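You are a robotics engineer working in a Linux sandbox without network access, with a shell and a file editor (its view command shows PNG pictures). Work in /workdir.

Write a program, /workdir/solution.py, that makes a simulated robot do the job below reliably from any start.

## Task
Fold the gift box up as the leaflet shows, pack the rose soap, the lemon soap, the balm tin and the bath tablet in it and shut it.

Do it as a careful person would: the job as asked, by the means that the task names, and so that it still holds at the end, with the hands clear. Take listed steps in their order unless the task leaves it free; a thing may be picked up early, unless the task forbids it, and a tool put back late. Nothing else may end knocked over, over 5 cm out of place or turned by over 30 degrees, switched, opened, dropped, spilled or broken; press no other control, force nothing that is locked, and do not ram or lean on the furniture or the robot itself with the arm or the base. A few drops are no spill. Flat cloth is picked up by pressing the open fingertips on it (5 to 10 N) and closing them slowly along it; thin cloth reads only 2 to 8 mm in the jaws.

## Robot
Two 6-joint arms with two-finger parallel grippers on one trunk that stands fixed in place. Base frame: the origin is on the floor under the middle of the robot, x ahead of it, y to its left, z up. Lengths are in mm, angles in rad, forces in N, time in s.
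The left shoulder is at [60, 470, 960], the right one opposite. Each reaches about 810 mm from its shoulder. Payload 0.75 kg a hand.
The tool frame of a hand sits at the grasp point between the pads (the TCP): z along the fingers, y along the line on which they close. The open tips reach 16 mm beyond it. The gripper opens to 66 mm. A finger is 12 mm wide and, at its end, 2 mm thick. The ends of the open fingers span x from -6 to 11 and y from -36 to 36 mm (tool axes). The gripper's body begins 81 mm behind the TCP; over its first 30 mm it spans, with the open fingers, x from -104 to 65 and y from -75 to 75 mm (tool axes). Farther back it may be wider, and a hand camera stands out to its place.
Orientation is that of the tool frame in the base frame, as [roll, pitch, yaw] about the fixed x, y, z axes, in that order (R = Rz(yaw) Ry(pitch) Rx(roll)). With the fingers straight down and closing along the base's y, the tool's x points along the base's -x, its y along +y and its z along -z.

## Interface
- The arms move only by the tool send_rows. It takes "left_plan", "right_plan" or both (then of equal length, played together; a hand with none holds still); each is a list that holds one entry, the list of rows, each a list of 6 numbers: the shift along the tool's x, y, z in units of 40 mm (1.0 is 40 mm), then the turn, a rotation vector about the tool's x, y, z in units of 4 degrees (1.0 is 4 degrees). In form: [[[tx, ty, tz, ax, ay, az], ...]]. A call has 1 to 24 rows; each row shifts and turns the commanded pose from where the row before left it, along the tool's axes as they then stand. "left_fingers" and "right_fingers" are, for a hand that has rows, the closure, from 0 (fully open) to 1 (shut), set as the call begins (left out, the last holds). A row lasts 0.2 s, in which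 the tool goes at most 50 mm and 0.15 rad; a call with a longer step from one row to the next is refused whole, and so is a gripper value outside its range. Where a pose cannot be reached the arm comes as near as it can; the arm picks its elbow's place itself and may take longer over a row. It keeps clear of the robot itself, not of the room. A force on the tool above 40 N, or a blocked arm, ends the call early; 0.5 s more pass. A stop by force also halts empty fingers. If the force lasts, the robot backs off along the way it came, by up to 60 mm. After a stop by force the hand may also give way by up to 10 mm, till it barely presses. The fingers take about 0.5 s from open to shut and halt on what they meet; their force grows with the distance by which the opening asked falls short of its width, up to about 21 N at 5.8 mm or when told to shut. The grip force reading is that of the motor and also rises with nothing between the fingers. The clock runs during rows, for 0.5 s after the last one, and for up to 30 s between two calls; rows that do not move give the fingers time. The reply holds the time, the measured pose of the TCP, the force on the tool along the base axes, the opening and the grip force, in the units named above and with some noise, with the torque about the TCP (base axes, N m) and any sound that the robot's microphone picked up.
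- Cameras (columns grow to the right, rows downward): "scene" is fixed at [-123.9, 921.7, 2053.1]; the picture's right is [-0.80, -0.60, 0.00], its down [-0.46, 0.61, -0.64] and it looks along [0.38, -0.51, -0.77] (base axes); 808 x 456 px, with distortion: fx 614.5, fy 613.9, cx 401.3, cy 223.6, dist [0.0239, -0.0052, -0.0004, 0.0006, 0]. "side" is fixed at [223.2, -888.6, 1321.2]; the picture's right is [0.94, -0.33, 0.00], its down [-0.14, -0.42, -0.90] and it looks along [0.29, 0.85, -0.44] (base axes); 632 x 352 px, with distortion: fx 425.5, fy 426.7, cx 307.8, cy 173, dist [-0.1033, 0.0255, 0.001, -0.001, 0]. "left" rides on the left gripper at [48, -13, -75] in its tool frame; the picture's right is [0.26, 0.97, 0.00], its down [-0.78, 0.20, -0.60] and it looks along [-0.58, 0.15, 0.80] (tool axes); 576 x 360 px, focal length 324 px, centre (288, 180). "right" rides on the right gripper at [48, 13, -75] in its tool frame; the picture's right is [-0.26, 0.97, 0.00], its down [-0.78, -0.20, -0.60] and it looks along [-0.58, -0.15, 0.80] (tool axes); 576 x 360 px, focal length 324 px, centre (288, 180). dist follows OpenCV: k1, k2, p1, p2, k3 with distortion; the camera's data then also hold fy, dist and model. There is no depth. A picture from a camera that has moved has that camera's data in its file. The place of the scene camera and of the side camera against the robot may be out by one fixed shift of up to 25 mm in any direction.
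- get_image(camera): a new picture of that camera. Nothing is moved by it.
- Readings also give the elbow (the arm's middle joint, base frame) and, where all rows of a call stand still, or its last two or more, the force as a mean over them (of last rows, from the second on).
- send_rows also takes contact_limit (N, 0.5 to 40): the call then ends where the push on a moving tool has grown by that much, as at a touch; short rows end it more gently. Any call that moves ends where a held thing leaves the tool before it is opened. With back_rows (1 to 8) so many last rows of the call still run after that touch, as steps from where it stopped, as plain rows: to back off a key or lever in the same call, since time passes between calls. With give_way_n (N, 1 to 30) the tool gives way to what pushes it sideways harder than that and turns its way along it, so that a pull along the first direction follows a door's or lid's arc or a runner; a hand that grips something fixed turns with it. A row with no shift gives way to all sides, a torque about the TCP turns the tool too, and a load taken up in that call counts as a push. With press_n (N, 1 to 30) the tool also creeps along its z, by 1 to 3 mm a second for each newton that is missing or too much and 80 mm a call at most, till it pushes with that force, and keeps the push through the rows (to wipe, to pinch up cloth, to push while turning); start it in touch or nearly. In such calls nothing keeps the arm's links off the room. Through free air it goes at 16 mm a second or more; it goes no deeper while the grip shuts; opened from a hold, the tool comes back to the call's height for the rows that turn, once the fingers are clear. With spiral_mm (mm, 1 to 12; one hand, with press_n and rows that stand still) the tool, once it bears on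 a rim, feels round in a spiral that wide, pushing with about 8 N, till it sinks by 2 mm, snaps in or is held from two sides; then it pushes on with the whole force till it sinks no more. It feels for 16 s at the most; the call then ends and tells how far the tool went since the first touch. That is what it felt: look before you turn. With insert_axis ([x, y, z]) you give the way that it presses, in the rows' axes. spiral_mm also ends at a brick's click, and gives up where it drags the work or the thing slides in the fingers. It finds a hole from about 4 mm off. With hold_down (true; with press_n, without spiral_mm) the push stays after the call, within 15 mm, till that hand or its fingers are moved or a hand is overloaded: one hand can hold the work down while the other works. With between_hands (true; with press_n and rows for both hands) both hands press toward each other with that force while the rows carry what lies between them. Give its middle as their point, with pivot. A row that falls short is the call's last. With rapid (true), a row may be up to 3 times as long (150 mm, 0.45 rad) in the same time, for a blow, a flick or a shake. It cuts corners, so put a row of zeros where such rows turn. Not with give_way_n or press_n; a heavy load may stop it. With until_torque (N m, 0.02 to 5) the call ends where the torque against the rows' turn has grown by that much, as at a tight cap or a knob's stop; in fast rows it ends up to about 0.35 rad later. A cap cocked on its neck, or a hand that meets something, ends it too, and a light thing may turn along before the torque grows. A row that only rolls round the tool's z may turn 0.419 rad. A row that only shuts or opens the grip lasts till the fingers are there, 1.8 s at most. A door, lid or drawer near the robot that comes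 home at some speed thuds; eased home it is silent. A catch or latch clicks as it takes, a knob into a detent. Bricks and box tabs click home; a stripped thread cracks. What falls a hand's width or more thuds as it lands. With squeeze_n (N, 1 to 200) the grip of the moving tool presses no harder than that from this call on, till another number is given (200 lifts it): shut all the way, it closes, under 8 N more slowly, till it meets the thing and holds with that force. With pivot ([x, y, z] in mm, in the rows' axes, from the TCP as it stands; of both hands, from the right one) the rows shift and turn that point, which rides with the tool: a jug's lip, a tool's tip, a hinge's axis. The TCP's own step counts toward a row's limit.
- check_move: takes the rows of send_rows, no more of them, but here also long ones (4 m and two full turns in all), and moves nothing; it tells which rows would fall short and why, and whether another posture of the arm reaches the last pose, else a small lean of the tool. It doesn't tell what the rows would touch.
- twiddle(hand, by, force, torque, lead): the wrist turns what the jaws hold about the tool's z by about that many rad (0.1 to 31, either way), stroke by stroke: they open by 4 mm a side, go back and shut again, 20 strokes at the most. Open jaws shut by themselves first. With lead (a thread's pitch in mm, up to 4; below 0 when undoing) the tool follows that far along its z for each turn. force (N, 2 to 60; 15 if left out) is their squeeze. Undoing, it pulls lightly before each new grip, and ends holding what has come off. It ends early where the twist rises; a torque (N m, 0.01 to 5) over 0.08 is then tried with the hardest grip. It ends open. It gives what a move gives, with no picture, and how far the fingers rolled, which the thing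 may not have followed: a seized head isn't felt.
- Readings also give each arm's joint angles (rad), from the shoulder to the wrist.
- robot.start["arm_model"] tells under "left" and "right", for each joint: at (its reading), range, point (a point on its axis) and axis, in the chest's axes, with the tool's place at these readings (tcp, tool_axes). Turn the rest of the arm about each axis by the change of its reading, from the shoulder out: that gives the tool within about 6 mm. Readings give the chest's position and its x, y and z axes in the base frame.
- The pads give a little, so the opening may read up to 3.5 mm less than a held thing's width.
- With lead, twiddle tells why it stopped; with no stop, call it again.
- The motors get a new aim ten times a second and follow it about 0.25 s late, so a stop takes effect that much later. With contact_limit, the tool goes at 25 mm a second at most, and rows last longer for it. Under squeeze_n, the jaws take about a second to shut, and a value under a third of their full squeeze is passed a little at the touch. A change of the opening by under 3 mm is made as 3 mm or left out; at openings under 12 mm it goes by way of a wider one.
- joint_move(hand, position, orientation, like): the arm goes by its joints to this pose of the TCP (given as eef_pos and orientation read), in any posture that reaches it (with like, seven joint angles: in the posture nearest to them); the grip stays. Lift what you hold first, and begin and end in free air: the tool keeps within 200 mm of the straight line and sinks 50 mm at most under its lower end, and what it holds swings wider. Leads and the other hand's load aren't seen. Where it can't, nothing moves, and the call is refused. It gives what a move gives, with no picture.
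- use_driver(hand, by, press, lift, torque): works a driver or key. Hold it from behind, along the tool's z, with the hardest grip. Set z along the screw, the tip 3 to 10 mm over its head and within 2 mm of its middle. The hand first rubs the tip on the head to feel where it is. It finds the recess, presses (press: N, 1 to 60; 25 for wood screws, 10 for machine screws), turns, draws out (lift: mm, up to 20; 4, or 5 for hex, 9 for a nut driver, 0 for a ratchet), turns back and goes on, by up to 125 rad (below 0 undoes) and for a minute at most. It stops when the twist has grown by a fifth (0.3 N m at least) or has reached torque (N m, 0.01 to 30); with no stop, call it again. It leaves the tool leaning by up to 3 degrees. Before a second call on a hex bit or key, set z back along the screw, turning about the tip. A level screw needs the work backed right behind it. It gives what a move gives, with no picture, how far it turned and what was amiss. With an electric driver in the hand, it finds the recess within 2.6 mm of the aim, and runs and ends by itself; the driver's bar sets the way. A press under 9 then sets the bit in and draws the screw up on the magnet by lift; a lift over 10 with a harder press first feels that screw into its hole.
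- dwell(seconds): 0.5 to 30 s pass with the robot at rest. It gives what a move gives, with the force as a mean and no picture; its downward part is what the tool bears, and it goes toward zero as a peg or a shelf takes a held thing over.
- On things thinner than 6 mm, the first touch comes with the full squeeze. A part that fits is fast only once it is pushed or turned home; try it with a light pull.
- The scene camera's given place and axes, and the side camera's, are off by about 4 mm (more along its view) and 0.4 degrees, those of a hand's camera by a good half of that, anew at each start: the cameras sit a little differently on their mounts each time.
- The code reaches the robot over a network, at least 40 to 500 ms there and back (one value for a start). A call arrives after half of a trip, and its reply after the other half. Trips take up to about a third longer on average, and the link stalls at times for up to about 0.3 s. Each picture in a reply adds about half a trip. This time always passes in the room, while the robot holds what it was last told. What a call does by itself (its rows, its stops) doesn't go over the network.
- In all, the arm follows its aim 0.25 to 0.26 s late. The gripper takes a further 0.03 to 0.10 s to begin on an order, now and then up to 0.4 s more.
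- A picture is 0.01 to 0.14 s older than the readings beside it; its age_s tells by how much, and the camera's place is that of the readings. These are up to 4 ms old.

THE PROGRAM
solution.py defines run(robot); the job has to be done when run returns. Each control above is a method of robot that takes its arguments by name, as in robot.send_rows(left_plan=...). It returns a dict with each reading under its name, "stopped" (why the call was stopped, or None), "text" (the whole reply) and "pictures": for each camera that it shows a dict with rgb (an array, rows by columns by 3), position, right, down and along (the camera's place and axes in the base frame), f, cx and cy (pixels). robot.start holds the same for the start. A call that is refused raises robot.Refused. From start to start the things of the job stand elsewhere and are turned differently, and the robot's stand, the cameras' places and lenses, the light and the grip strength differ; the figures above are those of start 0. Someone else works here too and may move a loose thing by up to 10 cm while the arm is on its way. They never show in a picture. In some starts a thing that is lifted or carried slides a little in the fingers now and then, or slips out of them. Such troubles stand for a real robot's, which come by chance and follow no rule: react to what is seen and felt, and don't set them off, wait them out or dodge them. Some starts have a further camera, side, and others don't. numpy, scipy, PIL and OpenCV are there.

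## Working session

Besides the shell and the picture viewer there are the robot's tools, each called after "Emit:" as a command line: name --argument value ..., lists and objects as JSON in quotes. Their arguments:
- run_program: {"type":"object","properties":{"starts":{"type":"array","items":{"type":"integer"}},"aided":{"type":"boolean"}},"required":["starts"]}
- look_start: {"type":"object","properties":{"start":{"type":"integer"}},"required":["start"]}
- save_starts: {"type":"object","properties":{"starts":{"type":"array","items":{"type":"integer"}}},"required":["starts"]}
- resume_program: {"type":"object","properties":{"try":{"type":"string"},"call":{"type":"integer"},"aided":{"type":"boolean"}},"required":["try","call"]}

Start 0 reads:
time_s: 0.0
left_eef_pos: [323.4, 720.9, 1078.3]
left_orientation: [-3.122, -0.021, -3.138]
left_wrist_force: [-0.2, 0.4, -0.4]
left_torque: [0.02, -0.02, -0.02]
left_opening: 65.9
left_gripper_force: 0.0
left_joint angles: [-0.761, 0.035, 0.0, 1.468, -0.002, 1.667, -0.757]
left_elbow: [110.9, 518.1, 1258.0]
right_eef_pos: [319.7, -150.3, 1043.1]
right_orientation: [-3.129, -0.016, -3.138]
right_wrist_force: [-0.8, -0.3, -0.1]
right_torque: [0.02, 0.0, -0.04]
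right_opening: 65.9
right_gripper_force: 0.1
right_joint angles: [0.887, 0.194, 0.0, 1.379, 0.005, 1.59, 0.881]
right_elbow: [133.2, -379.8, 1243.2]
chest position: [-0.0, -0.0, 960.1]
chest axes: [[1.0, 0.0, 0.0], [0.0, 1.0, 0.0], [0.0, 0.0, 1.0]]
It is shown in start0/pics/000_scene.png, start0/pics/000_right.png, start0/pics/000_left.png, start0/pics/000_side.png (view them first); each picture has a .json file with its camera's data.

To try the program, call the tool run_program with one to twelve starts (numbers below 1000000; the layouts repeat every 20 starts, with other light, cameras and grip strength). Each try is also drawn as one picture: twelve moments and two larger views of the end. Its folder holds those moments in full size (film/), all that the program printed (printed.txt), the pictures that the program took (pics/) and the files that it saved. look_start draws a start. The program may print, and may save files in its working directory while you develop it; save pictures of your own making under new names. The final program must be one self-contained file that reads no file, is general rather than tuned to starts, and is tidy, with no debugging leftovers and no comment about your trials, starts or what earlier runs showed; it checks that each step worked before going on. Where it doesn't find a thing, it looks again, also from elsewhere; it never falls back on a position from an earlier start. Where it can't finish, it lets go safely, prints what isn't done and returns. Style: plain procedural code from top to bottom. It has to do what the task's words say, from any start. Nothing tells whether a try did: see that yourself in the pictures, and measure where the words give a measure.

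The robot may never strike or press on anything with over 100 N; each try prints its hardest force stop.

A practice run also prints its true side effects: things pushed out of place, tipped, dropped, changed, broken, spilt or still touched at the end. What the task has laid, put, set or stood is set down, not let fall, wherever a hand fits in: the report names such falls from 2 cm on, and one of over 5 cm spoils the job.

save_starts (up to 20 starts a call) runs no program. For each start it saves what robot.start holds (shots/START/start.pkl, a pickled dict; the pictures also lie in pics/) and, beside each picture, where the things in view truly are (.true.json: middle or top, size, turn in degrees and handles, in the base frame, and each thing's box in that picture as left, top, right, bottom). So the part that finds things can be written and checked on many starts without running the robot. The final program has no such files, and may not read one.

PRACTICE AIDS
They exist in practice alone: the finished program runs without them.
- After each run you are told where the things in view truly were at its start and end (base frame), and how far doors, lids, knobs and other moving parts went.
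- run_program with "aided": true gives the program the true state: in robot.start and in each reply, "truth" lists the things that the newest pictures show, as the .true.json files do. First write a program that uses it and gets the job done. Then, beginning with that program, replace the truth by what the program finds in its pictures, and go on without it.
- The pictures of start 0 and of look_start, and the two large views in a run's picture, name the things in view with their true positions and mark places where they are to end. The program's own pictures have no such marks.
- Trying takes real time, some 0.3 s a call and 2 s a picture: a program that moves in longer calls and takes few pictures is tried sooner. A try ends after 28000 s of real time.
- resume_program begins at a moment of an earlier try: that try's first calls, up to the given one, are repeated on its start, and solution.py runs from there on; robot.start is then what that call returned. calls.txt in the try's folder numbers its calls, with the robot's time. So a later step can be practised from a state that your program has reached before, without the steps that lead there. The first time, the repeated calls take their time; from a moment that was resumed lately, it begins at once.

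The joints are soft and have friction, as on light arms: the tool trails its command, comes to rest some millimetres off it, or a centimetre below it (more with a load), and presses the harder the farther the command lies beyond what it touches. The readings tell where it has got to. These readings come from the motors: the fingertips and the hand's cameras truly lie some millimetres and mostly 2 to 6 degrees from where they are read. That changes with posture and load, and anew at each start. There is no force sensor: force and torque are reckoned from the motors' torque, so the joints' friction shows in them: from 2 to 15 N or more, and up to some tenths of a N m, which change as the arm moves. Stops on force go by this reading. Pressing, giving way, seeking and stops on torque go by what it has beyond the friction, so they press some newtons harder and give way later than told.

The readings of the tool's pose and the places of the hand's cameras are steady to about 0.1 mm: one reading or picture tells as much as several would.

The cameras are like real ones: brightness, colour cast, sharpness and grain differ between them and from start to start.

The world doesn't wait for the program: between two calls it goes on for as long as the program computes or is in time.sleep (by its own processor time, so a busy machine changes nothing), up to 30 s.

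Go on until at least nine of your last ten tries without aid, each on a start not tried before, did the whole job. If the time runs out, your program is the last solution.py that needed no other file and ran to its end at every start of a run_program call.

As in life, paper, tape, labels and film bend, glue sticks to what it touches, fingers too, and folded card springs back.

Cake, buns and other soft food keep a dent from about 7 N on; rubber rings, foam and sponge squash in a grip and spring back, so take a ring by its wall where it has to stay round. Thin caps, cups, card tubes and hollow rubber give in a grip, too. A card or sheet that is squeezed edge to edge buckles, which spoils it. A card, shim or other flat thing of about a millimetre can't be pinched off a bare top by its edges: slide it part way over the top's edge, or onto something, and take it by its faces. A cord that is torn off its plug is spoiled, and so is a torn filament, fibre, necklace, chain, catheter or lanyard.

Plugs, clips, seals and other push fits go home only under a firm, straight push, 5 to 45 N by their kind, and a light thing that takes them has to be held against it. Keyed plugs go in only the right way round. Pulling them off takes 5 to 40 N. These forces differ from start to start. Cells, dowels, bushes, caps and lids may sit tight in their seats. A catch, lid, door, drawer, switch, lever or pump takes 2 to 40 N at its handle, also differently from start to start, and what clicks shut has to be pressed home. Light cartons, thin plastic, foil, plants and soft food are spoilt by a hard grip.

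```bash
cd /workdir; ls -laR . | head -50; cat start0/pics/*.json; nproc; free -g; python3 -V
```

```text
.:
total 16
drwxr-xr-x  4 agent agent 4096 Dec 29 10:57 .
drwxr-xr-x 22 root  root  4096 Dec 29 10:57 ..
drwxr-xr-x  2 agent agent 4096 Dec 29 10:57 pics
drwxr-xr-x  3 agent agent 4096 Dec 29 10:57 start0

./pics:
total 8
drwxr-xr-x 2 agent agent 4096 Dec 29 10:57 .
drwxr-xr-x 4 agent agent 4096 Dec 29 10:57 ..

./start0:
total 12
drwxr-xr-x 3 agent agent 4096 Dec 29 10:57 .
drwxr-xr-x 4 agent agent 4096 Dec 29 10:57 ..
drwxr-xr-x 2 agent agent 4096 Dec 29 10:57 pics

./start0/pics:
total 1580
drwxr-xr-x 2 agent agent   4096 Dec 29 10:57 .
drwxr-xr-x 3 agent agent   4096 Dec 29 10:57 ..
-rw-r--r-- 1 agent agent    197 Jan  1  1970 000_left.json
-rw-r--r-- 1 agent agent 319738 Jan  1  1970 000_left.png
-rw-r--r-- 1 agent agent    198 Jan  1  1970 000_right.json
-rw-r--r-- 1 agent agent 330183 Jan  1  1970 000_right.png
-rw-r--r-- 1 agent agent    276 Jan  1  1970 000_scene.json
-rw-r--r-- 1 agent agent 545537 Jan  1  1970 000_scene.png
-rw-r--r-- 1 agent agent    273 Jan  1  1970 000_side.json
-rw-r--r-- 1 agent agent 387894 Jan  1  1970 000_side.png
{"position": [276.1, 709.7, 1154.5], "right": [-0.2594, 0.9657, -0.0133], "down": [0.7877, 0.2195, 0.5756], "along": [0.5588, 0.1388, -0.8176], "f": 324.1, "cx": 288.0, "cy": 180.0, "age_s": 0.047}{"position": [274.2, -137.2, 1118.8], "right": [0.2516, 0.9677, -0.0178], "down": [0.7864, -0.1936, 0.5865], "along": [0.5641, -0.1617, -0.8097], "f": 324.1, "cx": 288.0, "cy": 180.0, "age_s": 0.04}{"position": [-123.9, 921.7, 2053.1], "right": [-0.8002, -0.5997, 0.0], "down": [-0.4606, 0.6147, -0.6403], "along": [0.384, -0.5124, -0.7682], "f": 614.5, "cx": 401.3, "cy": 223.6, "fy": 613.9, "dist": [0.0239, -0.0052, -0.0004, 0.0006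, 0], "model": "radial", "age_s": 0.046}{"position": [223.2, -888.6, 1321.2], "right": [0.9444, -0.3287, 0.0], "down": [-0.1448, -0.4162, -0.8977], "along": [0.295, 0.8478, -0.4407], "f": 425.5, "cx": 307.8, "cy": 173.0, "fy": 426.7, "dist": [-0.1033, 0.0255, 0.001, -0.001, 0], "model": "radial", "age_s": 0.049}2
               total        used        free      shared  buff/cache   available
Mem:               3           0           3           0           0           3
Swap:              0           0           0
Python 3.13.15
```

View /workdir/start0/pics/000_scene.png

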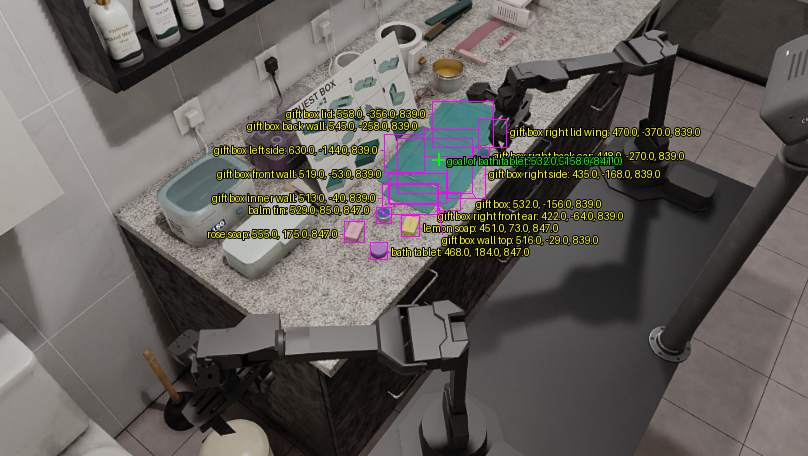

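View /workdir/start0/pics/000_right.png

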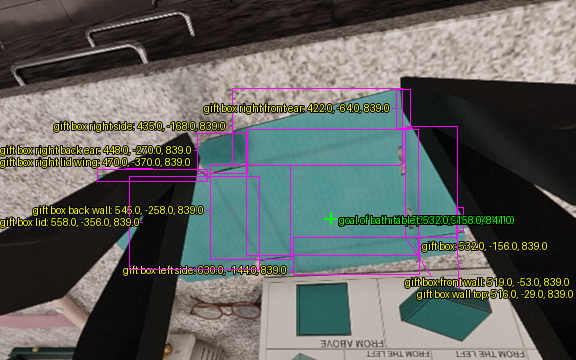

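View /workdir/start0/pics/000_left.png

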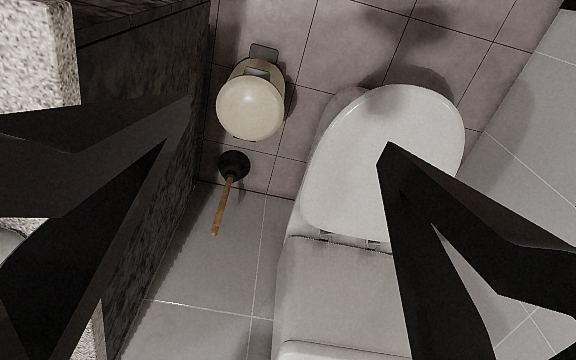

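View /workdir/start0/pics/000_side.png

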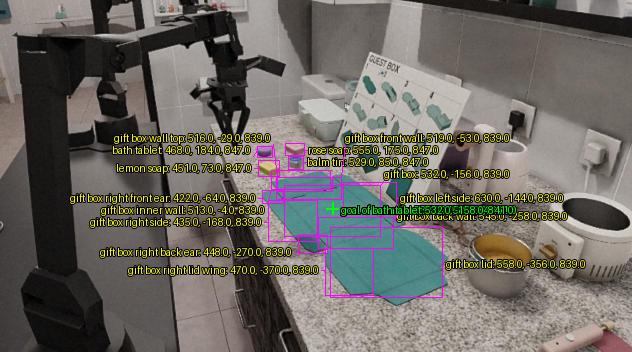

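Emit:
save_starts --starts '[0,1,2,3,4,5,6,7,8,9,10,11,12,13,14,15,16,17,18,19]'

```text
shots/0: start.pkl, pics/000_scene.true.json, pics/000_right.true.json, pics/000_left.true.json, pics/000_side.true.json
shots/1: start.pkl, pics/000_scene.true.json, pics/000_right.true.json, pics/000_left.true.json, pics/000_side.true.json
shots/2: start.pkl, pics/000_scene.true.json, pics/000_right.true.json, pics/000_left.true.json, pics/000_side.true.json
shots/3: start.pkl, pics/000_scene.true.json, pics/000_right.true.json, pics/000_left.true.json, pics/000_side.true.json
shots/4: start.pkl, pics/000_scene.true.json, pics/000_right.true.json, pics/000_left.true.json, pics/000_side.true.json
shots/5: start.pkl, pics/000_scene.true.json, pics/000_right.true.json, pics/000_left.true.json, pics/000_side.true.json
shots/6: start.pkl, pics/000_scene.true.json, pics/000_right.true.json, pics/000_left.true.json, pics/000_side.true.json
shots/7: start.pkl, pics/000_scene.true.json, pics/000_right.true.json, pics/000_left.true.json, pics/000_side.true.json
shots/8: start.pkl, pics/000_scene.true.json, pics/000_right.true.json, pics/000_left.true.json, pics/000_side.true.json
shots/9: start.pkl, pics/000_scene.true.json, pics/000_right.true.json, pics/000_left.true.json, pics/000_side.true.json
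shots/10: start.pkl, pics/000_scene.true.json, pics/000_right.true.json, pics/000_left.true.json, pics/000_side.true.json
shots/11: start.pkl, pics/000_scene.true.json, pics/000_right.true.json, pics/000_left.true.json, pics/000_side.true.json
shots/12: start.pkl, pics/000_scene.true.json, pics/000_right.true.json, pics/000_left.true.json, pics/000_side.true.json
shots/13: start.pkl, pics/000_scene.true.json, pics/000_right.true.json, pics/000_left.true.json, pics/000_side.true.json
shots/14: start.pkl, pics/000_scene.true.json, pics/000_right.true.json, pics/000_left.true.json, pics/000_side.true.json
shots/15: start.pkl, pics/000_scene.true.json, pics/000_right.true.json, pics/000_left.true.json, pics/000_side.true.json
shots/16: start.pkl, pics/000_scene.true.json, pics/000_right.true.json, pics/000_left.true.json, pics/000_side.true.json
shots/17: start.pkl, pics/000_scene.true.json, pics/000_right.true.json, pics/000_left.true.json, pics/000_side.true.json
shots/18: start.pkl, pics/000_scene.true.json, pics/000_right.true.json, pics/000_left.true.json, pics/000_side.true.json
shots/19: start.pkl, pics/000_scene.true.json, pics/000_right.true.json, pics/000_left.true.json, pics/000_side.true.json
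```

```bash
cd /workdir; ls -R shots/0 shots/1 shots/2; cat shots/0/pics/000_scene.true.json; echo; python3 -c "
import pickle,pprint
d=pickle.load(open('shots/0/start.pkl','rb'))
for k,v in d.items():
    if k=='pictures':
        for c,p in v.items(): print(c,{kk:(vv.shape if hasattr(vv,'shape') and kk=='rgb' else vv) for kk,vv in p.items()})
    else: print(k,':',v)
"; pip list 2>/dev/null
```

```text
shots/0:
pics
start.pkl

shots/0/pics:
000_left.json
000_left.png
000_left.true.json
000_right.json
000_right.png
000_right.true.json
000_scene.json
000_scene.png
000_scene.true.json
000_side.json
000_side.png
000_side.true.json

shots/1:
pics
start.pkl

shots/1/pics:
000_left.json
000_left.png
000_left.true.json
000_right.json
000_right.png
000_right.true.json
000_scene.json
000_scene.png
000_scene.true.json
000_side.json
000_side.png
000_side.true.json

shots/2:
pics
start.pkl

shots/2/pics:
000_left.json
000_left.png
000_left.true.json
000_right.json
000_right.png
000_right.true.json
000_scene.json
000_scene.png
000_scene.true.json
000_side.json
000_side.png
000_side.true.json
{"time_s": 0.0, "things": [{"name": "gift box", "centre": [532.0, -156.0, 839.0], "size": [153.0, 163.0, 3.0], "yaw": -173.0, "tilt": 0, "foot_top_z": [838.0, 841.0], "box": [397, 138, 472, 193]}, {"name": "rose soap", "centre": [555.0, 175.0, 847.0], "size": [52.0, 36.0, 18.0], "yaw": -71.0, "tilt": 0, "foot_top_z": [838.0, 856.0], "box": [344, 221, 364, 242]}, {"name": "gift box inside", "top": [532.0, -158.0, 841.0], "size": [126.0, 126.0], "yaw": -173.0}, {"name": "lemon soap", "centre": [451.0, 73.0, 847.0], "size": [52.0, 36.0, 18.0], "yaw": -69.0, "tilt": 0, "foot_top_z": [838.0, 856.0], "box": [401, 215, 419, 236]}, {"name": "balm tin", "centre": [529.0, 85.0, 847.0], "size": [41.0, 41.0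, 18.0], "yaw": -6.0, "tilt": 0, "foot_top_z": [838.0, 856.0], "box": [376, 207, 391, 223]}, {"name": "bath tablet", "centre": [468.0, 184.0, 847.0], "size": [42.0, 42.0, 18.0], "yaw": 10.0, "tilt": 0, "foot_top_z": [838.0, 856.0], "box": [370, 242, 387, 259]}, {"name": "gift box right side", "centre": [435.0, -168.0, 839.0], "moves": "turns", "axis": [-0.13, 0.99, 0.0], "pivot": [456.0, -166.0, 839.0], "now": 0.0, "shut_open": [90.0, 0.0], "box": [447, 156, 485, 198]}, {"name": "gift box right front ear", "centre": [422.0, -64.0, 839.0], "handles": [[423.0, -43.0, 839.0]], "moves": "turns", "axis": [0.99, 0.13, 0.0], "pivot": [424.0, -91.0, 839.0], "now": -0.0, "shut_open": [90.0, 0.0], "box": [438, 192, 460, 210]}, {"name": "gift box right back ear", "centre": [448.0, -270.0, 839.0], "handles": [[454.0, -287.0, 839.0]], "moves": "turns", "axis": [-0.99, -0.13, 0.0], "pivot": [444.0, -246.0, 839.0], "now": 0.0, "shut_open": [90.0, 0.0], "box": [473, 147, 489, 161]}, {"name": "gift box front wall", "centre": [519.0, -53.0, 839.0], "moves": "turns", "axis": [0.99, 0.13, 0.0], "pivot": [522.0, -75.0, 839.0], "now": -0.0, "shut_open": [90.0, 0.0], "box": [388, 173, 446, 203]}, {"name": "gift box wall top", "centre": [516.0, -29.0, 839.0], "moves": "turns", "axis": [0.99, 0.13, 0.0], "pivot": [516.0, -32.0, 839.0], "now": 0.0, "shut_open": [90.0, 0.0], "box": [389, 183, 438, 204]}, {"name": "gift box inner wall", "centre": [513.0, -4.0, 839.0], "handles": [[511.0, 8.0, 839.0]], "moves": "turns", "axis": [0.99, 0.13, 0.0], "pivot": [516.0, -26.0, 839.0], "now": 0.0, "shut_open": [90.0, 0.0], "box": [382, 184, 437, 214]}, {"name": "gift box back wall", "centre": [545.0, -258.0, 839.0], "moves": "turns", "axis": [-0.99, -0.13, 0.0], "pivot": [542.0, -237.0, 839.0], "now": -0.0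, "shut_open": [90.0, 0.0], "box": [424, 129, 478, 156]}, {"name": "gift box right lid wing", "centre": [470.0, -370.0, 839.0], "handles": [[461.0, -380.0, 839.0]], "moves": "turns", "axis": [-0.13, 0.99, 0.0], "pivot": [486.0, -365.0, 839.0], "now": 0.0, "shut_open": [90.0, 0.0], "box": [478, 119, 506, 147]}, {"name": "gift box left side", "centre": [630.0, -144.0, 839.0], "moves": "turns", "axis": [0.13, -0.99, 0.0], "pivot": [608.0, -146.0, 839.0], "now": 0.0, "shut_open": [90.0, 0.0], "box": [384, 134, 424, 172]}, {"name": "gift box lid", "centre": [558.0, -356.0, 839.0], "moves": "turns", "axis": [-0.99, -0.13, 0.0], "pivot": [548.0, -279.0, 839.0], "now": 0.0, "shut_open": [90.0, 0.0], "box": [432, 101, 493, 147]}]}
stopped : None
text : time_s: 0.0
left_eef_pos: [323.4, 720.9, 1078.3]
left_orientation: [-3.122, -0.021, -3.138]
left_wrist_force: [-0.2, 0.4, -0.4]
left_torque: [0.02, -0.02, -0.02]
left_opening: 65.9
left_gripper_force: 0.0
left_joint angles: [-0.761, 0.035, 0.0, 1.468, -0.002, 1.667, -0.757]
left_elbow: [110.9, 518.1, 1258.0]
right_eef_pos: [319.7, -150.3, 1043.1]
right_orientation: [-3.129, -0.016, -3.138]
right_wrist_force: [-0.8, -0.3, -0.1]
right_torque: [0.02, 0.0, -0.04]
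right_opening: 65.9
right_gripper_force: 0.1
right_joint angles: [0.887, 0.194, 0.0, 1.379, 0.005, 1.59, 0.881]
right_elbow: [133.2, -379.8, 1243.2]
chest position: [-0.0, -0.0, 960.1]
chest axes: [[1.0, 0.0, 0.0], [0.0, 1.0, 0.0], [0.0, 0.0, 1.0]]
time_s : 0.0
left_eef_pos : [323.4, 720.9, 1078.3]
left_orientation : [-3.122, -0.021, -3.138]
left_wrist_force : [-0.2, 0.4, -0.4]
left_torque : [0.02, -0.02, -0.02]
left_opening : 65.9
left_gripper_force : 0.0
left_joint angles : [-0.761, 0.035, 0.0, 1.468, -0.002, 1.667, -0.757]
left_elbow : [110.9, 518.1, 1258.0]
right_eef_pos : [319.7, -150.3, 1043.1]
right_orientation : [-3.129, -0.016, -3.138]
right_wrist_force : [-0.8, -0.3, -0.1]
right_torque : [0.02, 0.0, -0.04]
right_opening : 65.9
right_gripper_force : 0.1
right_joint angles : [0.887, 0.194, 0.0, 1.379, 0.005, 1.59, 0.881]
right_elbow : [133.2, -379.8, 1243.2]
chest position : [-0.0, -0.0, 960.1]
chest axes : [[1.0, 0.0, 0.0], [0.0, 1.0, 0.0], [0.0, 0.0, 1.0]]
scene {'position': array([-123.9,  921.7, 2053.1]), 'right': array([-0.8002, -0.5997,  0.    ]), 'down': array([-0.4606,  0.6147, -0.6403]), 'along': array([ 0.384 , -0.5124, -0.7682]), 'f': 614.5, 'cx': 401.3, 'cy': 223.6, 'fy': 613.9, 'dist': array([ 0.0239, -0.0052, -0.0004,  0.0006,  0.    ]), 'model': 'radial', 'age_s': 0.046, 'rgb': (456, 808, 3)}
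right {'position': array([ 274.2, -137.2, 1118.8]), 'right': array([ 0.2516,  0.9677, -0.0178]), 'down': array([ 0.7864, -0.1936,  0.5865]), 'along': array([ 0.5641, -0.1617, -0.8097]), 'f': 324.1, 'cx': 288.0, 'cy': 180.0, 'age_s': 0.04, 'rgb': (360, 576, 3)}
left {'position': array([ 276.1,  709.7, 1154.5]), 'right': array([-0.2594,  0.9657, -0.0133]), 'down': array([0.7877, 0.2195, 0.5756]), 'along': array([ 0.5588,  0.1388, -0.8176]), 'f': 324.1, 'cx': 288.0, 'cy': 180.0, 'age_s': 0.047, 'rgb': (360, 576, 3)}
side {'position': array([ 223.2, -888.6, 1321.2]), 'right': array([ 0.9444, -0.3287,  0.    ]), 'down': array([-0.1448, -0.4162, -0.8977]), 'along': array([ 0.295 ,  0.8478, -0.4407]), 'f': 425.5, 'cx': 307.8, 'cy': 173.0, 'fy': 426.7, 'dist': array([-0.1033,  0.0255,  0.001 , -0.001 ,  0.    ]), 'model': 'radial', 'age_s': 0.049, 'rgb': (352, 632, 3)}
arm_model : {'left': {'at': [-0.76027, 0.03526, 0.0, 1.46782, -0.0014, 1.66696, -0.75817], 'range': [[-3.05433, 3.05433], [-1.81514, 1.22173], [0.0, 0.0], [0.03491, 3.10669], [-3.05433, 3.05433], [-1.8326, 2.19911], [-3.05433, 3.05433]], 'point': [[60.0, 470.0, -48.1], [60.0, 470.0, 0.0], [60.0, 470.0, 0.0], [110.8, 518.3, 297.7], [255.4, 655.8, 311.2], [327.7, 724.6, 318.0], [325.4, 722.6, 213.3]], 'axis': [[0.0, 0.0, -1.0], [-0.6891, 0.7246, 0.0], [0.0, 0.0, 0.0], [-0.6891, 0.7246, 0.0], [-0.723, -0.6876, -0.0676], [-0.6892, 0.7246, 0.0015], [0.0216, 0.0186, 0.9996]], 'slides': [False, False, False, False, False, False, False], 'tcp': [323.4, 720.9, 118.3], 'tool_axes': [[-0.9998, -0.0029, 0.0209], [-0.0033, 0.9998, -0.0185], [-0.0208, -0.0186, -0.9996]]}, 'right': {'at': [0.88715, 0.19303, 0.0, 1.37829, 0.00436, 1.59069, 0.88226], 'range': [[-3.05433, 3.05433], [-1.81514, 1.22173], [0.0, 0.0], [0.03491, 3.10669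], [-3.05433, 3.05433], [-1.8326, 2.19911], [-3.05433, 3.05433]], 'point': [[60.0, -470.0, -48.0], [60.0, -470.0, 0.0], [60.0, -470.0, 0.0], [133.3, -380.0, 283.0], [259.6, -225.0, 282.9], [322.7, -147.5, 282.8], [321.0, -148.8, 178.1]], 'axis': [[0.0, 0.0, 1.0], [-0.7753, 0.6316, 0.0], [0.0, 0.0, 0.0], [-0.7753, 0.6316, 0.0], [0.6316, 0.7753, -0.0006], [-0.7753, 0.6316, 0.0044], [-0.0164, -0.0131, -0.9998]], 'slides': [False, False, False, False, False, False, False], 'tcp': [319.5, -150.1, 83.1], 'tool_axes': [[-0.9999, -0.0042, 0.0157], [-0.0044, 0.9999, -0.0131], [-0.0156, -0.0131, -0.9998]]}}
```

```bash
cd /workdir; python3 -c "
import json,glob,pickle,numpy as np
for s in range(20):
    T={}
    for f in glob.glob(f'shots/{s}/pics/*.true.json'):
        for t in json.load(open(f))['things']: T[t['name']]=t
    d=pickle.load(open(f'shots/{s}/start.pkl','rb'))
    print(s,list(d['pictures']),d['left_eef_pos'],d['right_eef_pos'],d['chest position'], d['pictures']['scene']['position'], d['pictures']['scene']['rgb'].shape, d['arm_model']['left']['point'][1])
    for n in ['gift box','gift box inside','rose soap','lemon soap','balm tin','bath tablet']:
        t=T.get(n)
        if t: print('   ',n,t.get('centre',t.get('top')),t['size'],t['yaw'])
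    print('   ',[n for n in T if n not in ['gift box','gift box inside','rose soap','lemon soap','balm tin','bath tablet'] and not n.startswith('gift box')])
"
python3 -c "import cv2,scipy,numpy,PIL;print(cv2.__version__,scipy.__version__,numpy.__version__)"; python3 -c "import matplotlib"; python3 -c "import mujoco"
```

```text
0 ['scene', 'right', 'left', 'side'] [323.4, 720.9, 1078.3] [319.7, -150.3, 1043.1] [-0.0, -0.0, 960.1] [-123.9  921.7 2053.1] (456, 808, 3) [60.0, 470.0, 0.0]
    gift box [532.0, -156.0, 839.0] [153.0, 163.0, 3.0] -173.0
    gift box inside [532.0, -158.0, 841.0] [126.0, 126.0] -173.0
    rose soap [555.0, 175.0, 847.0] [52.0, 36.0, 18.0] -71.0
    lemon soap [451.0, 73.0, 847.0] [52.0, 36.0, 18.0] -69.0
    balm tin [529.0, 85.0, 847.0] [41.0, 41.0, 18.0] -6.0
    bath tablet [468.0, 184.0, 847.0] [42.0, 42.0, 18.0] 10.0
    []
1 ['scene', 'right', 'left', 'side'] [260.9, 126.0, 1084.8] [340.2, -91.6, 1041.3] [-0.0, -0.1, 960.0] [ 284.7  422.  1636.8] (456, 808, 3) [60.0, 470.0, 0.0]
    gift box [529.0, -156.0, 839.0] [153.0, 163.0, 3.0] -172.0
    gift box inside [529.0, -157.0, 841.0] [126.0, 126.0] -172.0
    rose soap [530.0, 163.0, 847.0] [52.0, 36.0, 18.0] -100.0
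    lemon soap [453.0, 98.0, 847.0] [52.0, 36.0, 18.0] -86.0
    balm tin [557.0, 72.0, 847.0] [41.0, 41.0, 18.0] 4.0
    bath tablet [455.0, 170.0, 847.0] [42.0, 42.0, 18.0] 14.0
    []
2 ['scene', 'right', 'left', 'side'] [283.3, 213.8, 1137.9] [340.6, -91.2, 1042.1] [-0.0, -0.1, 959.9] [ 786.  -650.9 1433.7] (456, 808, 3) [60.0, 470.0, 0.0]
    gift box [384.0, -102.0, 839.0] [153.0, 163.0, 3.0] -171.0
    gift box inside [384.0, -103.0, 841.0] [126.0, 126.0] -171.0
    rose soap [444.0, 224.0, 847.0] [52.0, 36.0, 18.0] -110.0
    lemon soap [360.0, 144.0, 847.0] [52.0, 36.0, 18.0] -77.0
    balm tin [444.0, 143.0, 847.0] [41.0, 41.0, 18.0] 8.0
    bath tablet [351.0, 236.0, 847.0] [42.0, 42.0, 18.0] -13.0
    []
3 ['scene', 'right', 'left', 'side'] [266.6, 233.6, 1162.3] [283.9, -47.4, 1041.8] [-0.1, 0.0, 960.1] [ 564.   509.2 1562.5] (456, 808, 3) [60.0, 470.0, 0.0]
    gift box [382.0, -101.0, 839.0] [153.0, 163.0, 3.0] -176.0
    gift box inside [382.0, -102.0, 841.0] [126.0, 126.0] -176.0
    rose soap [408.0, 237.0, 847.0] [52.0, 36.0, 18.0] -88.0
    lemon soap [317.0, 146.0, 847.0] [52.0, 36.0, 18.0] -88.0
    balm tin [408.0, 141.0, 847.0] [41.0, 41.0, 18.0] 4.0
    bath tablet [307.0, 236.0, 847.0] [42.0, 42.0, 18.0] -11.0
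    []
4 ['scene', 'right', 'left', 'side'] [286.4, 37.1, 1041.9] [296.4, -193.5, 1096.0] [-0.0, 0.2, 960.0] [ 677.3 -755.8 1548.3] (456, 808, 3) [60.0, 470.0, 0.0]
    gift box [335.0, -254.0, 839.0] [153.0, 163.0, 3.0] -169.0
    gift box inside [335.0, -255.0, 841.0] [126.0, 126.0] -169.0
    rose soap [393.0, 54.0, 847.0] [52.0, 36.0, 18.0] -87.0
    lemon soap [304.0, -17.0, 847.0] [52.0, 36.0, 18.0] -83.0
    balm tin [404.0, -11.0, 847.0] [41.0, 41.0, 18.0] 5.0
    bath tablet [320.0, 83.0, 847.0] [42.0, 42.0, 18.0] -5.0
    ['UV steriliser start button']
5 ['scene', 'right', 'left', 'side'] [334.2, 251.4, 1043.9] [284.9, -40.8, 1041.9] [0.1, -0.2, 959.8] [ 144.9 -753.9 1462.2] (456, 808, 3) [60.0, 470.0, 0.0]
    gift box [410.0, -100.0, 839.0] [153.0, 163.0, 3.0] 180.0
    gift box inside [410.0, -102.0, 841.0] [126.0, 126.0] 180.0
    rose soap [441.0, 216.0, 847.0] [52.0, 36.0, 18.0] -105.0
    lemon soap [341.0, 139.0, 847.0] [52.0, 36.0, 18.0] -80.0
    balm tin [426.0, 142.0, 847.0] [41.0, 41.0, 18.0] -7.0
    bath tablet [355.0, 224.0, 847.0] [42.0, 42.0, 18.0] -4.0
    ['UV steriliser start button']
6 ['scene', 'right', 'left', 'side'] [283.8, 57.7, 1041.6] [261.1, -124.1, 1072.6] [-0.1, -0.2, 960.0] [ 653.2 -763.2 1501.4] (456, 808, 3) [60.0, 470.0, 0.0]
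    gift box [366.0, -205.0, 839.0] [153.0, 163.0, 3.0] -176.0
    gift box inside [366.0, -207.0, 841.0] [126.0, 126.0] -176.0
    rose soap [400.0, 134.0, 847.0] [52.0, 36.0, 18.0] -86.0
    lemon soap [323.0, 42.0, 847.0] [52.0, 36.0, 18.0] -84.0
    balm tin [392.0, 39.0, 847.0] [41.0, 41.0, 18.0] 3.0
    bath tablet [321.0, 109.0, 847.0] [42.0, 42.0, 18.0] 4.0
    ['UV steriliser start button']
7 ['scene', 'right', 'left', 'side'] [261.4, 126.2, 1099.9] [261.1, -124.6, 1068.5] [0.0, -0.1, 960.0] [ 421.9  489.4 1506. ] (456, 808, 3) [60.0, 470.0, 0.0]
    gift box [410.0, -200.0, 839.0] [153.0, 163.0, 3.0] 180.0
    gift box inside [410.0, -202.0, 841.0] [126.0, 126.0] 180.0
    rose soap [425.0, 133.0, 847.0] [52.0, 36.0, 18.0] -74.0
    lemon soap [355.0, 33.0, 847.0] [52.0, 36.0, 18.0] -89.0
    balm tin [439.0, 38.0, 847.0] [41.0, 41.0, 18.0] -26.0
    bath tablet [354.0, 129.0, 847.0] [42.0, 42.0, 18.0] -15.0
    []
8 ['scene', 'right', 'left', 'side'] [359.5, 212.7, 1043.0] [338.7, -96.5, 1042.0] [-0.3, 0.0, 959.8] [ 294.1  559.3 1560.7] (456, 808, 3) [60.0, 470.0, 0.0]
    gift box [506.0, -102.0, 839.0] [153.0, 163.0, 3.0] -174.0
    gift box inside [507.0, -104.0, 841.0] [126.0, 126.0] -174.0
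    rose soap [534.0, 239.0, 847.0] [52.0, 36.0, 18.0] -75.0
    lemon soap [446.0, 140.0, 847.0] [52.0, 36.0, 18.0] -83.0
    balm tin [543.0, 137.0, 847.0] [41.0, 41.0, 18.0] -11.0
    bath tablet [454.0, 218.0, 847.0] [42.0, 42.0, 18.0] -18.0
    []
9 ['scene', 'right', 'left', 'side'] [310.7, 169.6, 1085.0] [285.0, -38.1, 1041.7] [-0.0, 0.2, 959.9] [ 667.2  350.6 1601.8] (456, 808, 3) [60.0, 470.0, 0.0]
    gift box [332.0, -98.0, 839.0] [153.0, 163.0, 3.0] 178.0
    gift box inside [332.0, -100.0, 841.0] [126.0, 126.0] 178.0
    rose soap [404.0, 240.0, 847.0] [52.0, 36.0, 18.0] -98.0
    lemon soap [296.0, 146.0, 847.0] [52.0, 36.0, 18.0] -85.0
    balm tin [387.0, 149.0, 847.0] [41.0, 41.0, 18.0] 1.0
    bath tablet [288.0, 228.0, 847.0] [42.0, 42.0, 18.0] 9.0
    []
10 ['scene', 'right', 'left', 'side'] [282.3, 62.2, 1042.9] [365.8, -201.4, 1044.1] [0.1, 0.1, 960.1] [ -11.  -831.3 1973. ] (456, 808, 3) [60.0, 470.0, 0.0]
    gift box [436.0, -235.0, 839.0] [153.0, 163.0, 3.0] 176.0
    gift box inside [436.0, -237.0, 841.0] [126.0, 126.0] 176.0
    rose soap [444.0, 124.0, 847.0] [52.0, 36.0, 18.0] -75.0
    lemon soap [344.0, 48.0, 847.0] [52.0, 36.0, 18.0] -95.0
    balm tin [426.0, 37.0, 847.0] [41.0, 41.0, 18.0] -12.0
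    bath tablet [369.0, 122.0, 847.0] [42.0, 42.0, 18.0] -17.0
    []
11 ['scene', 'right', 'left', 'side'] [291.7, 200.8, 1102.5] [281.8, -59.9, 1043.3] [-0.1, 0.1, 960.2] [ 659.  -543.7 1600.2] (456, 808, 3) [60.0, 470.0, 0.0]
    gift box [379.0, -99.0, 839.0] [153.0, 163.0, 3.0] 164.0
    gift box inside [378.0, -101.0, 841.0] [126.0, 126.0] 164.0
    rose soap [429.0, 284.0, 847.0] [52.0, 36.0, 18.0] -80.0
    lemon soap [345.0, 170.0, 847.0] [52.0, 36.0, 18.0] -99.0
    balm tin [458.0, 175.0, 847.0] [41.0, 41.0, 18.0] -3.0
    bath tablet [348.0, 273.0, 847.0] [42.0, 42.0, 18.0] -23.0
    []
12 ['scene', 'right', 'left', 'side'] [346.6, 235.3, 1090.3] [283.0, -54.2, 1042.0] [-0.1, -0.1, 959.8] [ 733.7  459.9 1542.1] (456, 808, 3) [60.0, 470.0, 0.0]
    gift box [460.0, -101.0, 839.0] [153.0, 163.0, 3.0] 180.0
    gift box inside [460.0, -103.0, 841.0] [126.0, 126.0] 180.0
    rose soap [478.0, 231.0, 847.0] [52.0, 36.0, 18.0] -72.0
    lemon soap [403.0, 150.0, 847.0] [52.0, 36.0, 18.0] -72.0
    balm tin [473.0, 131.0, 847.0] [41.0, 41.0, 18.0] -2.0
    bath tablet [391.0, 241.0, 847.0] [42.0, 42.0, 18.0] -1.0
    ['UV steriliser start button']
13 ['scene', 'right', 'left', 'side'] [315.2, 161.1, 1074.7] [268.4, -108.1, 1095.0] [-0.1, 0.1, 960.0] [ -145.6 -1068.9  2178.3] (456, 808, 3) [60.0, 470.0, 0.0]
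    gift box [388.0, -149.0, 839.0] [153.0, 163.0, 3.0] 175.0
    gift box inside [388.0, -151.0, 841.0] [126.0, 126.0] 175.0
    rose soap [442.0, 181.0, 847.0] [52.0, 36.0, 18.0] -84.0
    lemon soap [366.0, 86.0, 847.0] [52.0, 36.0, 18.0] -99.0
    balm tin [450.0, 91.0, 847.0] [41.0, 41.0, 18.0] -2.0
    bath tablet [340.0, 174.0, 847.0] [42.0, 42.0, 18.0] 6.0
    ['UV steriliser start button']
14 ['scene', 'right', 'left', 'side'] [314.2, 163.4, 1112.4] [281.0, -63.9, 1064.8] [-0.1, 0.1, 959.8] [ 241.3 -688.  1544.1] (456, 808, 3) [60.0, 470.0, 0.0]
    gift box [510.0, -100.0, 839.0] [153.0, 163.0, 3.0] 180.0
    gift box inside [510.0, -102.0, 841.0] [126.0, 126.0] 180.0
    rose soap [527.0, 222.0, 847.0] [52.0, 36.0, 18.0] -68.0
    lemon soap [448.0, 119.0, 847.0] [52.0, 36.0, 18.0] -87.0
    balm tin [534.0, 134.0, 847.0] [41.0, 41.0, 18.0] 6.0
    bath tablet [451.0, 233.0, 847.0] [42.0, 42.0, 18.0] -2.0
    []
15 ['scene', 'right', 'left', 'side'] [330.9, 125.4, 1042.3] [354.6, -220.8, 1043.5] [-0.1, -0.1, 959.9] [ 707.   271.  1614.2] (456, 808, 3) [60.0, 470.0, 0.0]
    gift box [483.0, -256.0, 839.0] [153.0, 163.0, 3.0] 173.0
    gift box inside [483.0, -258.0, 841.0] [126.0, 126.0] 173.0
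    rose soap [501.0, 58.0, 847.0] [52.0, 36.0, 18.0] -84.0
    lemon soap [409.0, -14.0, 847.0] [52.0, 36.0, 18.0] -92.0
    balm tin [491.0, -19.0, 847.0] [41.0, 41.0, 18.0] -10.0
    bath tablet [410.0, 87.0, 847.0] [42.0, 42.0, 18.0] -19.0
    ['UV steriliser start button']
16 ['scene', 'right', 'left', 'side'] [313.1, 165.1, 1043.2] [327.1, -131.4, 1042.7] [0.1, 0.0, 959.9] [  99.7  654.2 1881.1] (456, 808, 3) [60.0, 470.0, 0.0]
    gift box [483.0, -100.0, 839.0] [153.0, 163.0, 3.0] 159.0
    gift box inside [482.0, -102.0, 841.0] [126.0, 126.0] 159.0
    rose soap [529.0, 217.0, 847.0] [52.0, 36.0, 18.0] -101.0
    lemon soap [453.0, 136.0, 847.0] [52.0, 36.0, 18.0] -89.0
    balm tin [556.0, 129.0, 847.0] [41.0, 41.0, 18.0] 4.0
    bath tablet [440.0, 241.0, 847.0] [42.0, 42.0, 18.0] 2.0
    []
17 ['scene', 'right', 'left', 'side'] [321.5, 146.9, 1042.8] [324.1, -139.4, 1042.7] [-0.1, -0.2, 960.0] [-126.6  348.1 1484.4] (456, 808, 3) [60.0, 470.0, 0.0]
    gift box [383.0, -158.0, 839.0] [153.0, 163.0, 3.0] 163.0
    gift box inside [382.0, -160.0, 841.0] [126.0, 126.0] 163.0
    rose soap [450.0, 166.0, 847.0] [52.0, 36.0, 18.0] -96.0
    lemon soap [354.0, 79.0, 847.0] [52.0, 36.0, 18.0] -79.0
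    balm tin [437.0, 90.0, 847.0] [41.0, 41.0, 18.0] -1.0
    bath tablet [374.0, 185.0, 847.0] [42.0, 42.0, 18.0] -14.0
    []
18 ['scene', 'right', 'left', 'side'] [369.2, 339.6, 1105.6] [286.5, -27.1, 1041.3] [0.0, 0.2, 959.9] [ 733.4 -539.5 1518. ] (456, 808, 3) [60.0, 470.0, 0.0]
    gift box [397.0, -53.0, 839.0] [153.0, 163.0, 3.0] 172.0
    gift box inside [397.0, -55.0, 841.0] [126.0, 126.0] 172.0
    rose soap [425.0, 254.0, 847.0] [52.0, 36.0, 18.0] -86.0
    lemon soap [360.0, 174.0, 847.0] [52.0, 36.0, 18.0] -72.0
    balm tin [441.0, 183.0, 847.0] [41.0, 41.0, 18.0] -8.0
    bath tablet [340.0, 270.0, 847.0] [42.0, 42.0, 18.0] -29.0
    ['UV steriliser start button']
19 ['scene', 'right', 'left', 'side'] [278.3, 79.1, 1084.0] [300.4, -187.4, 1077.6] [-0.1, -0.1, 960.0] [ 164.8 -653.7 1676.9] (456, 808, 3) [60.0, 470.0, 0.0]
    gift box [434.0, -258.0, 839.0] [153.0, 163.0, 3.0] 164.0
    gift box inside [434.0, -259.0, 841.0] [126.0, 126.0] 164.0
    rose soap [497.0, 76.0, 847.0] [52.0, 36.0, 18.0] -85.0
    lemon soap [409.0, -16.0, 847.0] [52.0, 36.0, 18.0] -78.0
    balm tin [485.0, -11.0, 847.0] [41.0, 41.0, 18.0] -6.0
    bath tablet [422.0, 79.0, 847.0] [42.0, 42.0, 18.0] 20.0
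    []
4.12.0 1.16.1 2.3.5Traceback (most recent call last):
  File "<string>", line 1, in <module>
    import matplotlib
ModuleNotFoundError: No module named 'matplotlib'
```

```bash
cd /workdir; mkdir -p v; python3 -c "
import cv2,numpy as np
ims=[cv2.imread(f'shots/{s}/pics/000_scene.png') for s in range(20)]
print([i.shape for i in ims])
ims=[cv2.resize(i,(808,456)) for i in ims]
for k in range(0,20,4):
    cv2.imwrite(f'v/sc{k}.png',np.vstack([np.hstack(ims[k:k+2]),np.hstack(ims[k+2:k+4])]))
"
```

```text
[(456, 808, 3), (456, 808, 3), (456, 808, 3), (456, 808, 3), (456, 808, 3), (456, 808, 3), (456, 808, 3), (456, 808, 3), (456, 808, 3), (456, 808, 3), (456, 808, 3), (456, 808, 3), (456, 808, 3), (456, 808, 3), (456, 808, 3), (456, 808, 3), (456, 808, 3), (456, 808, 3), (456, 808, 3), (456, 808, 3)]
```

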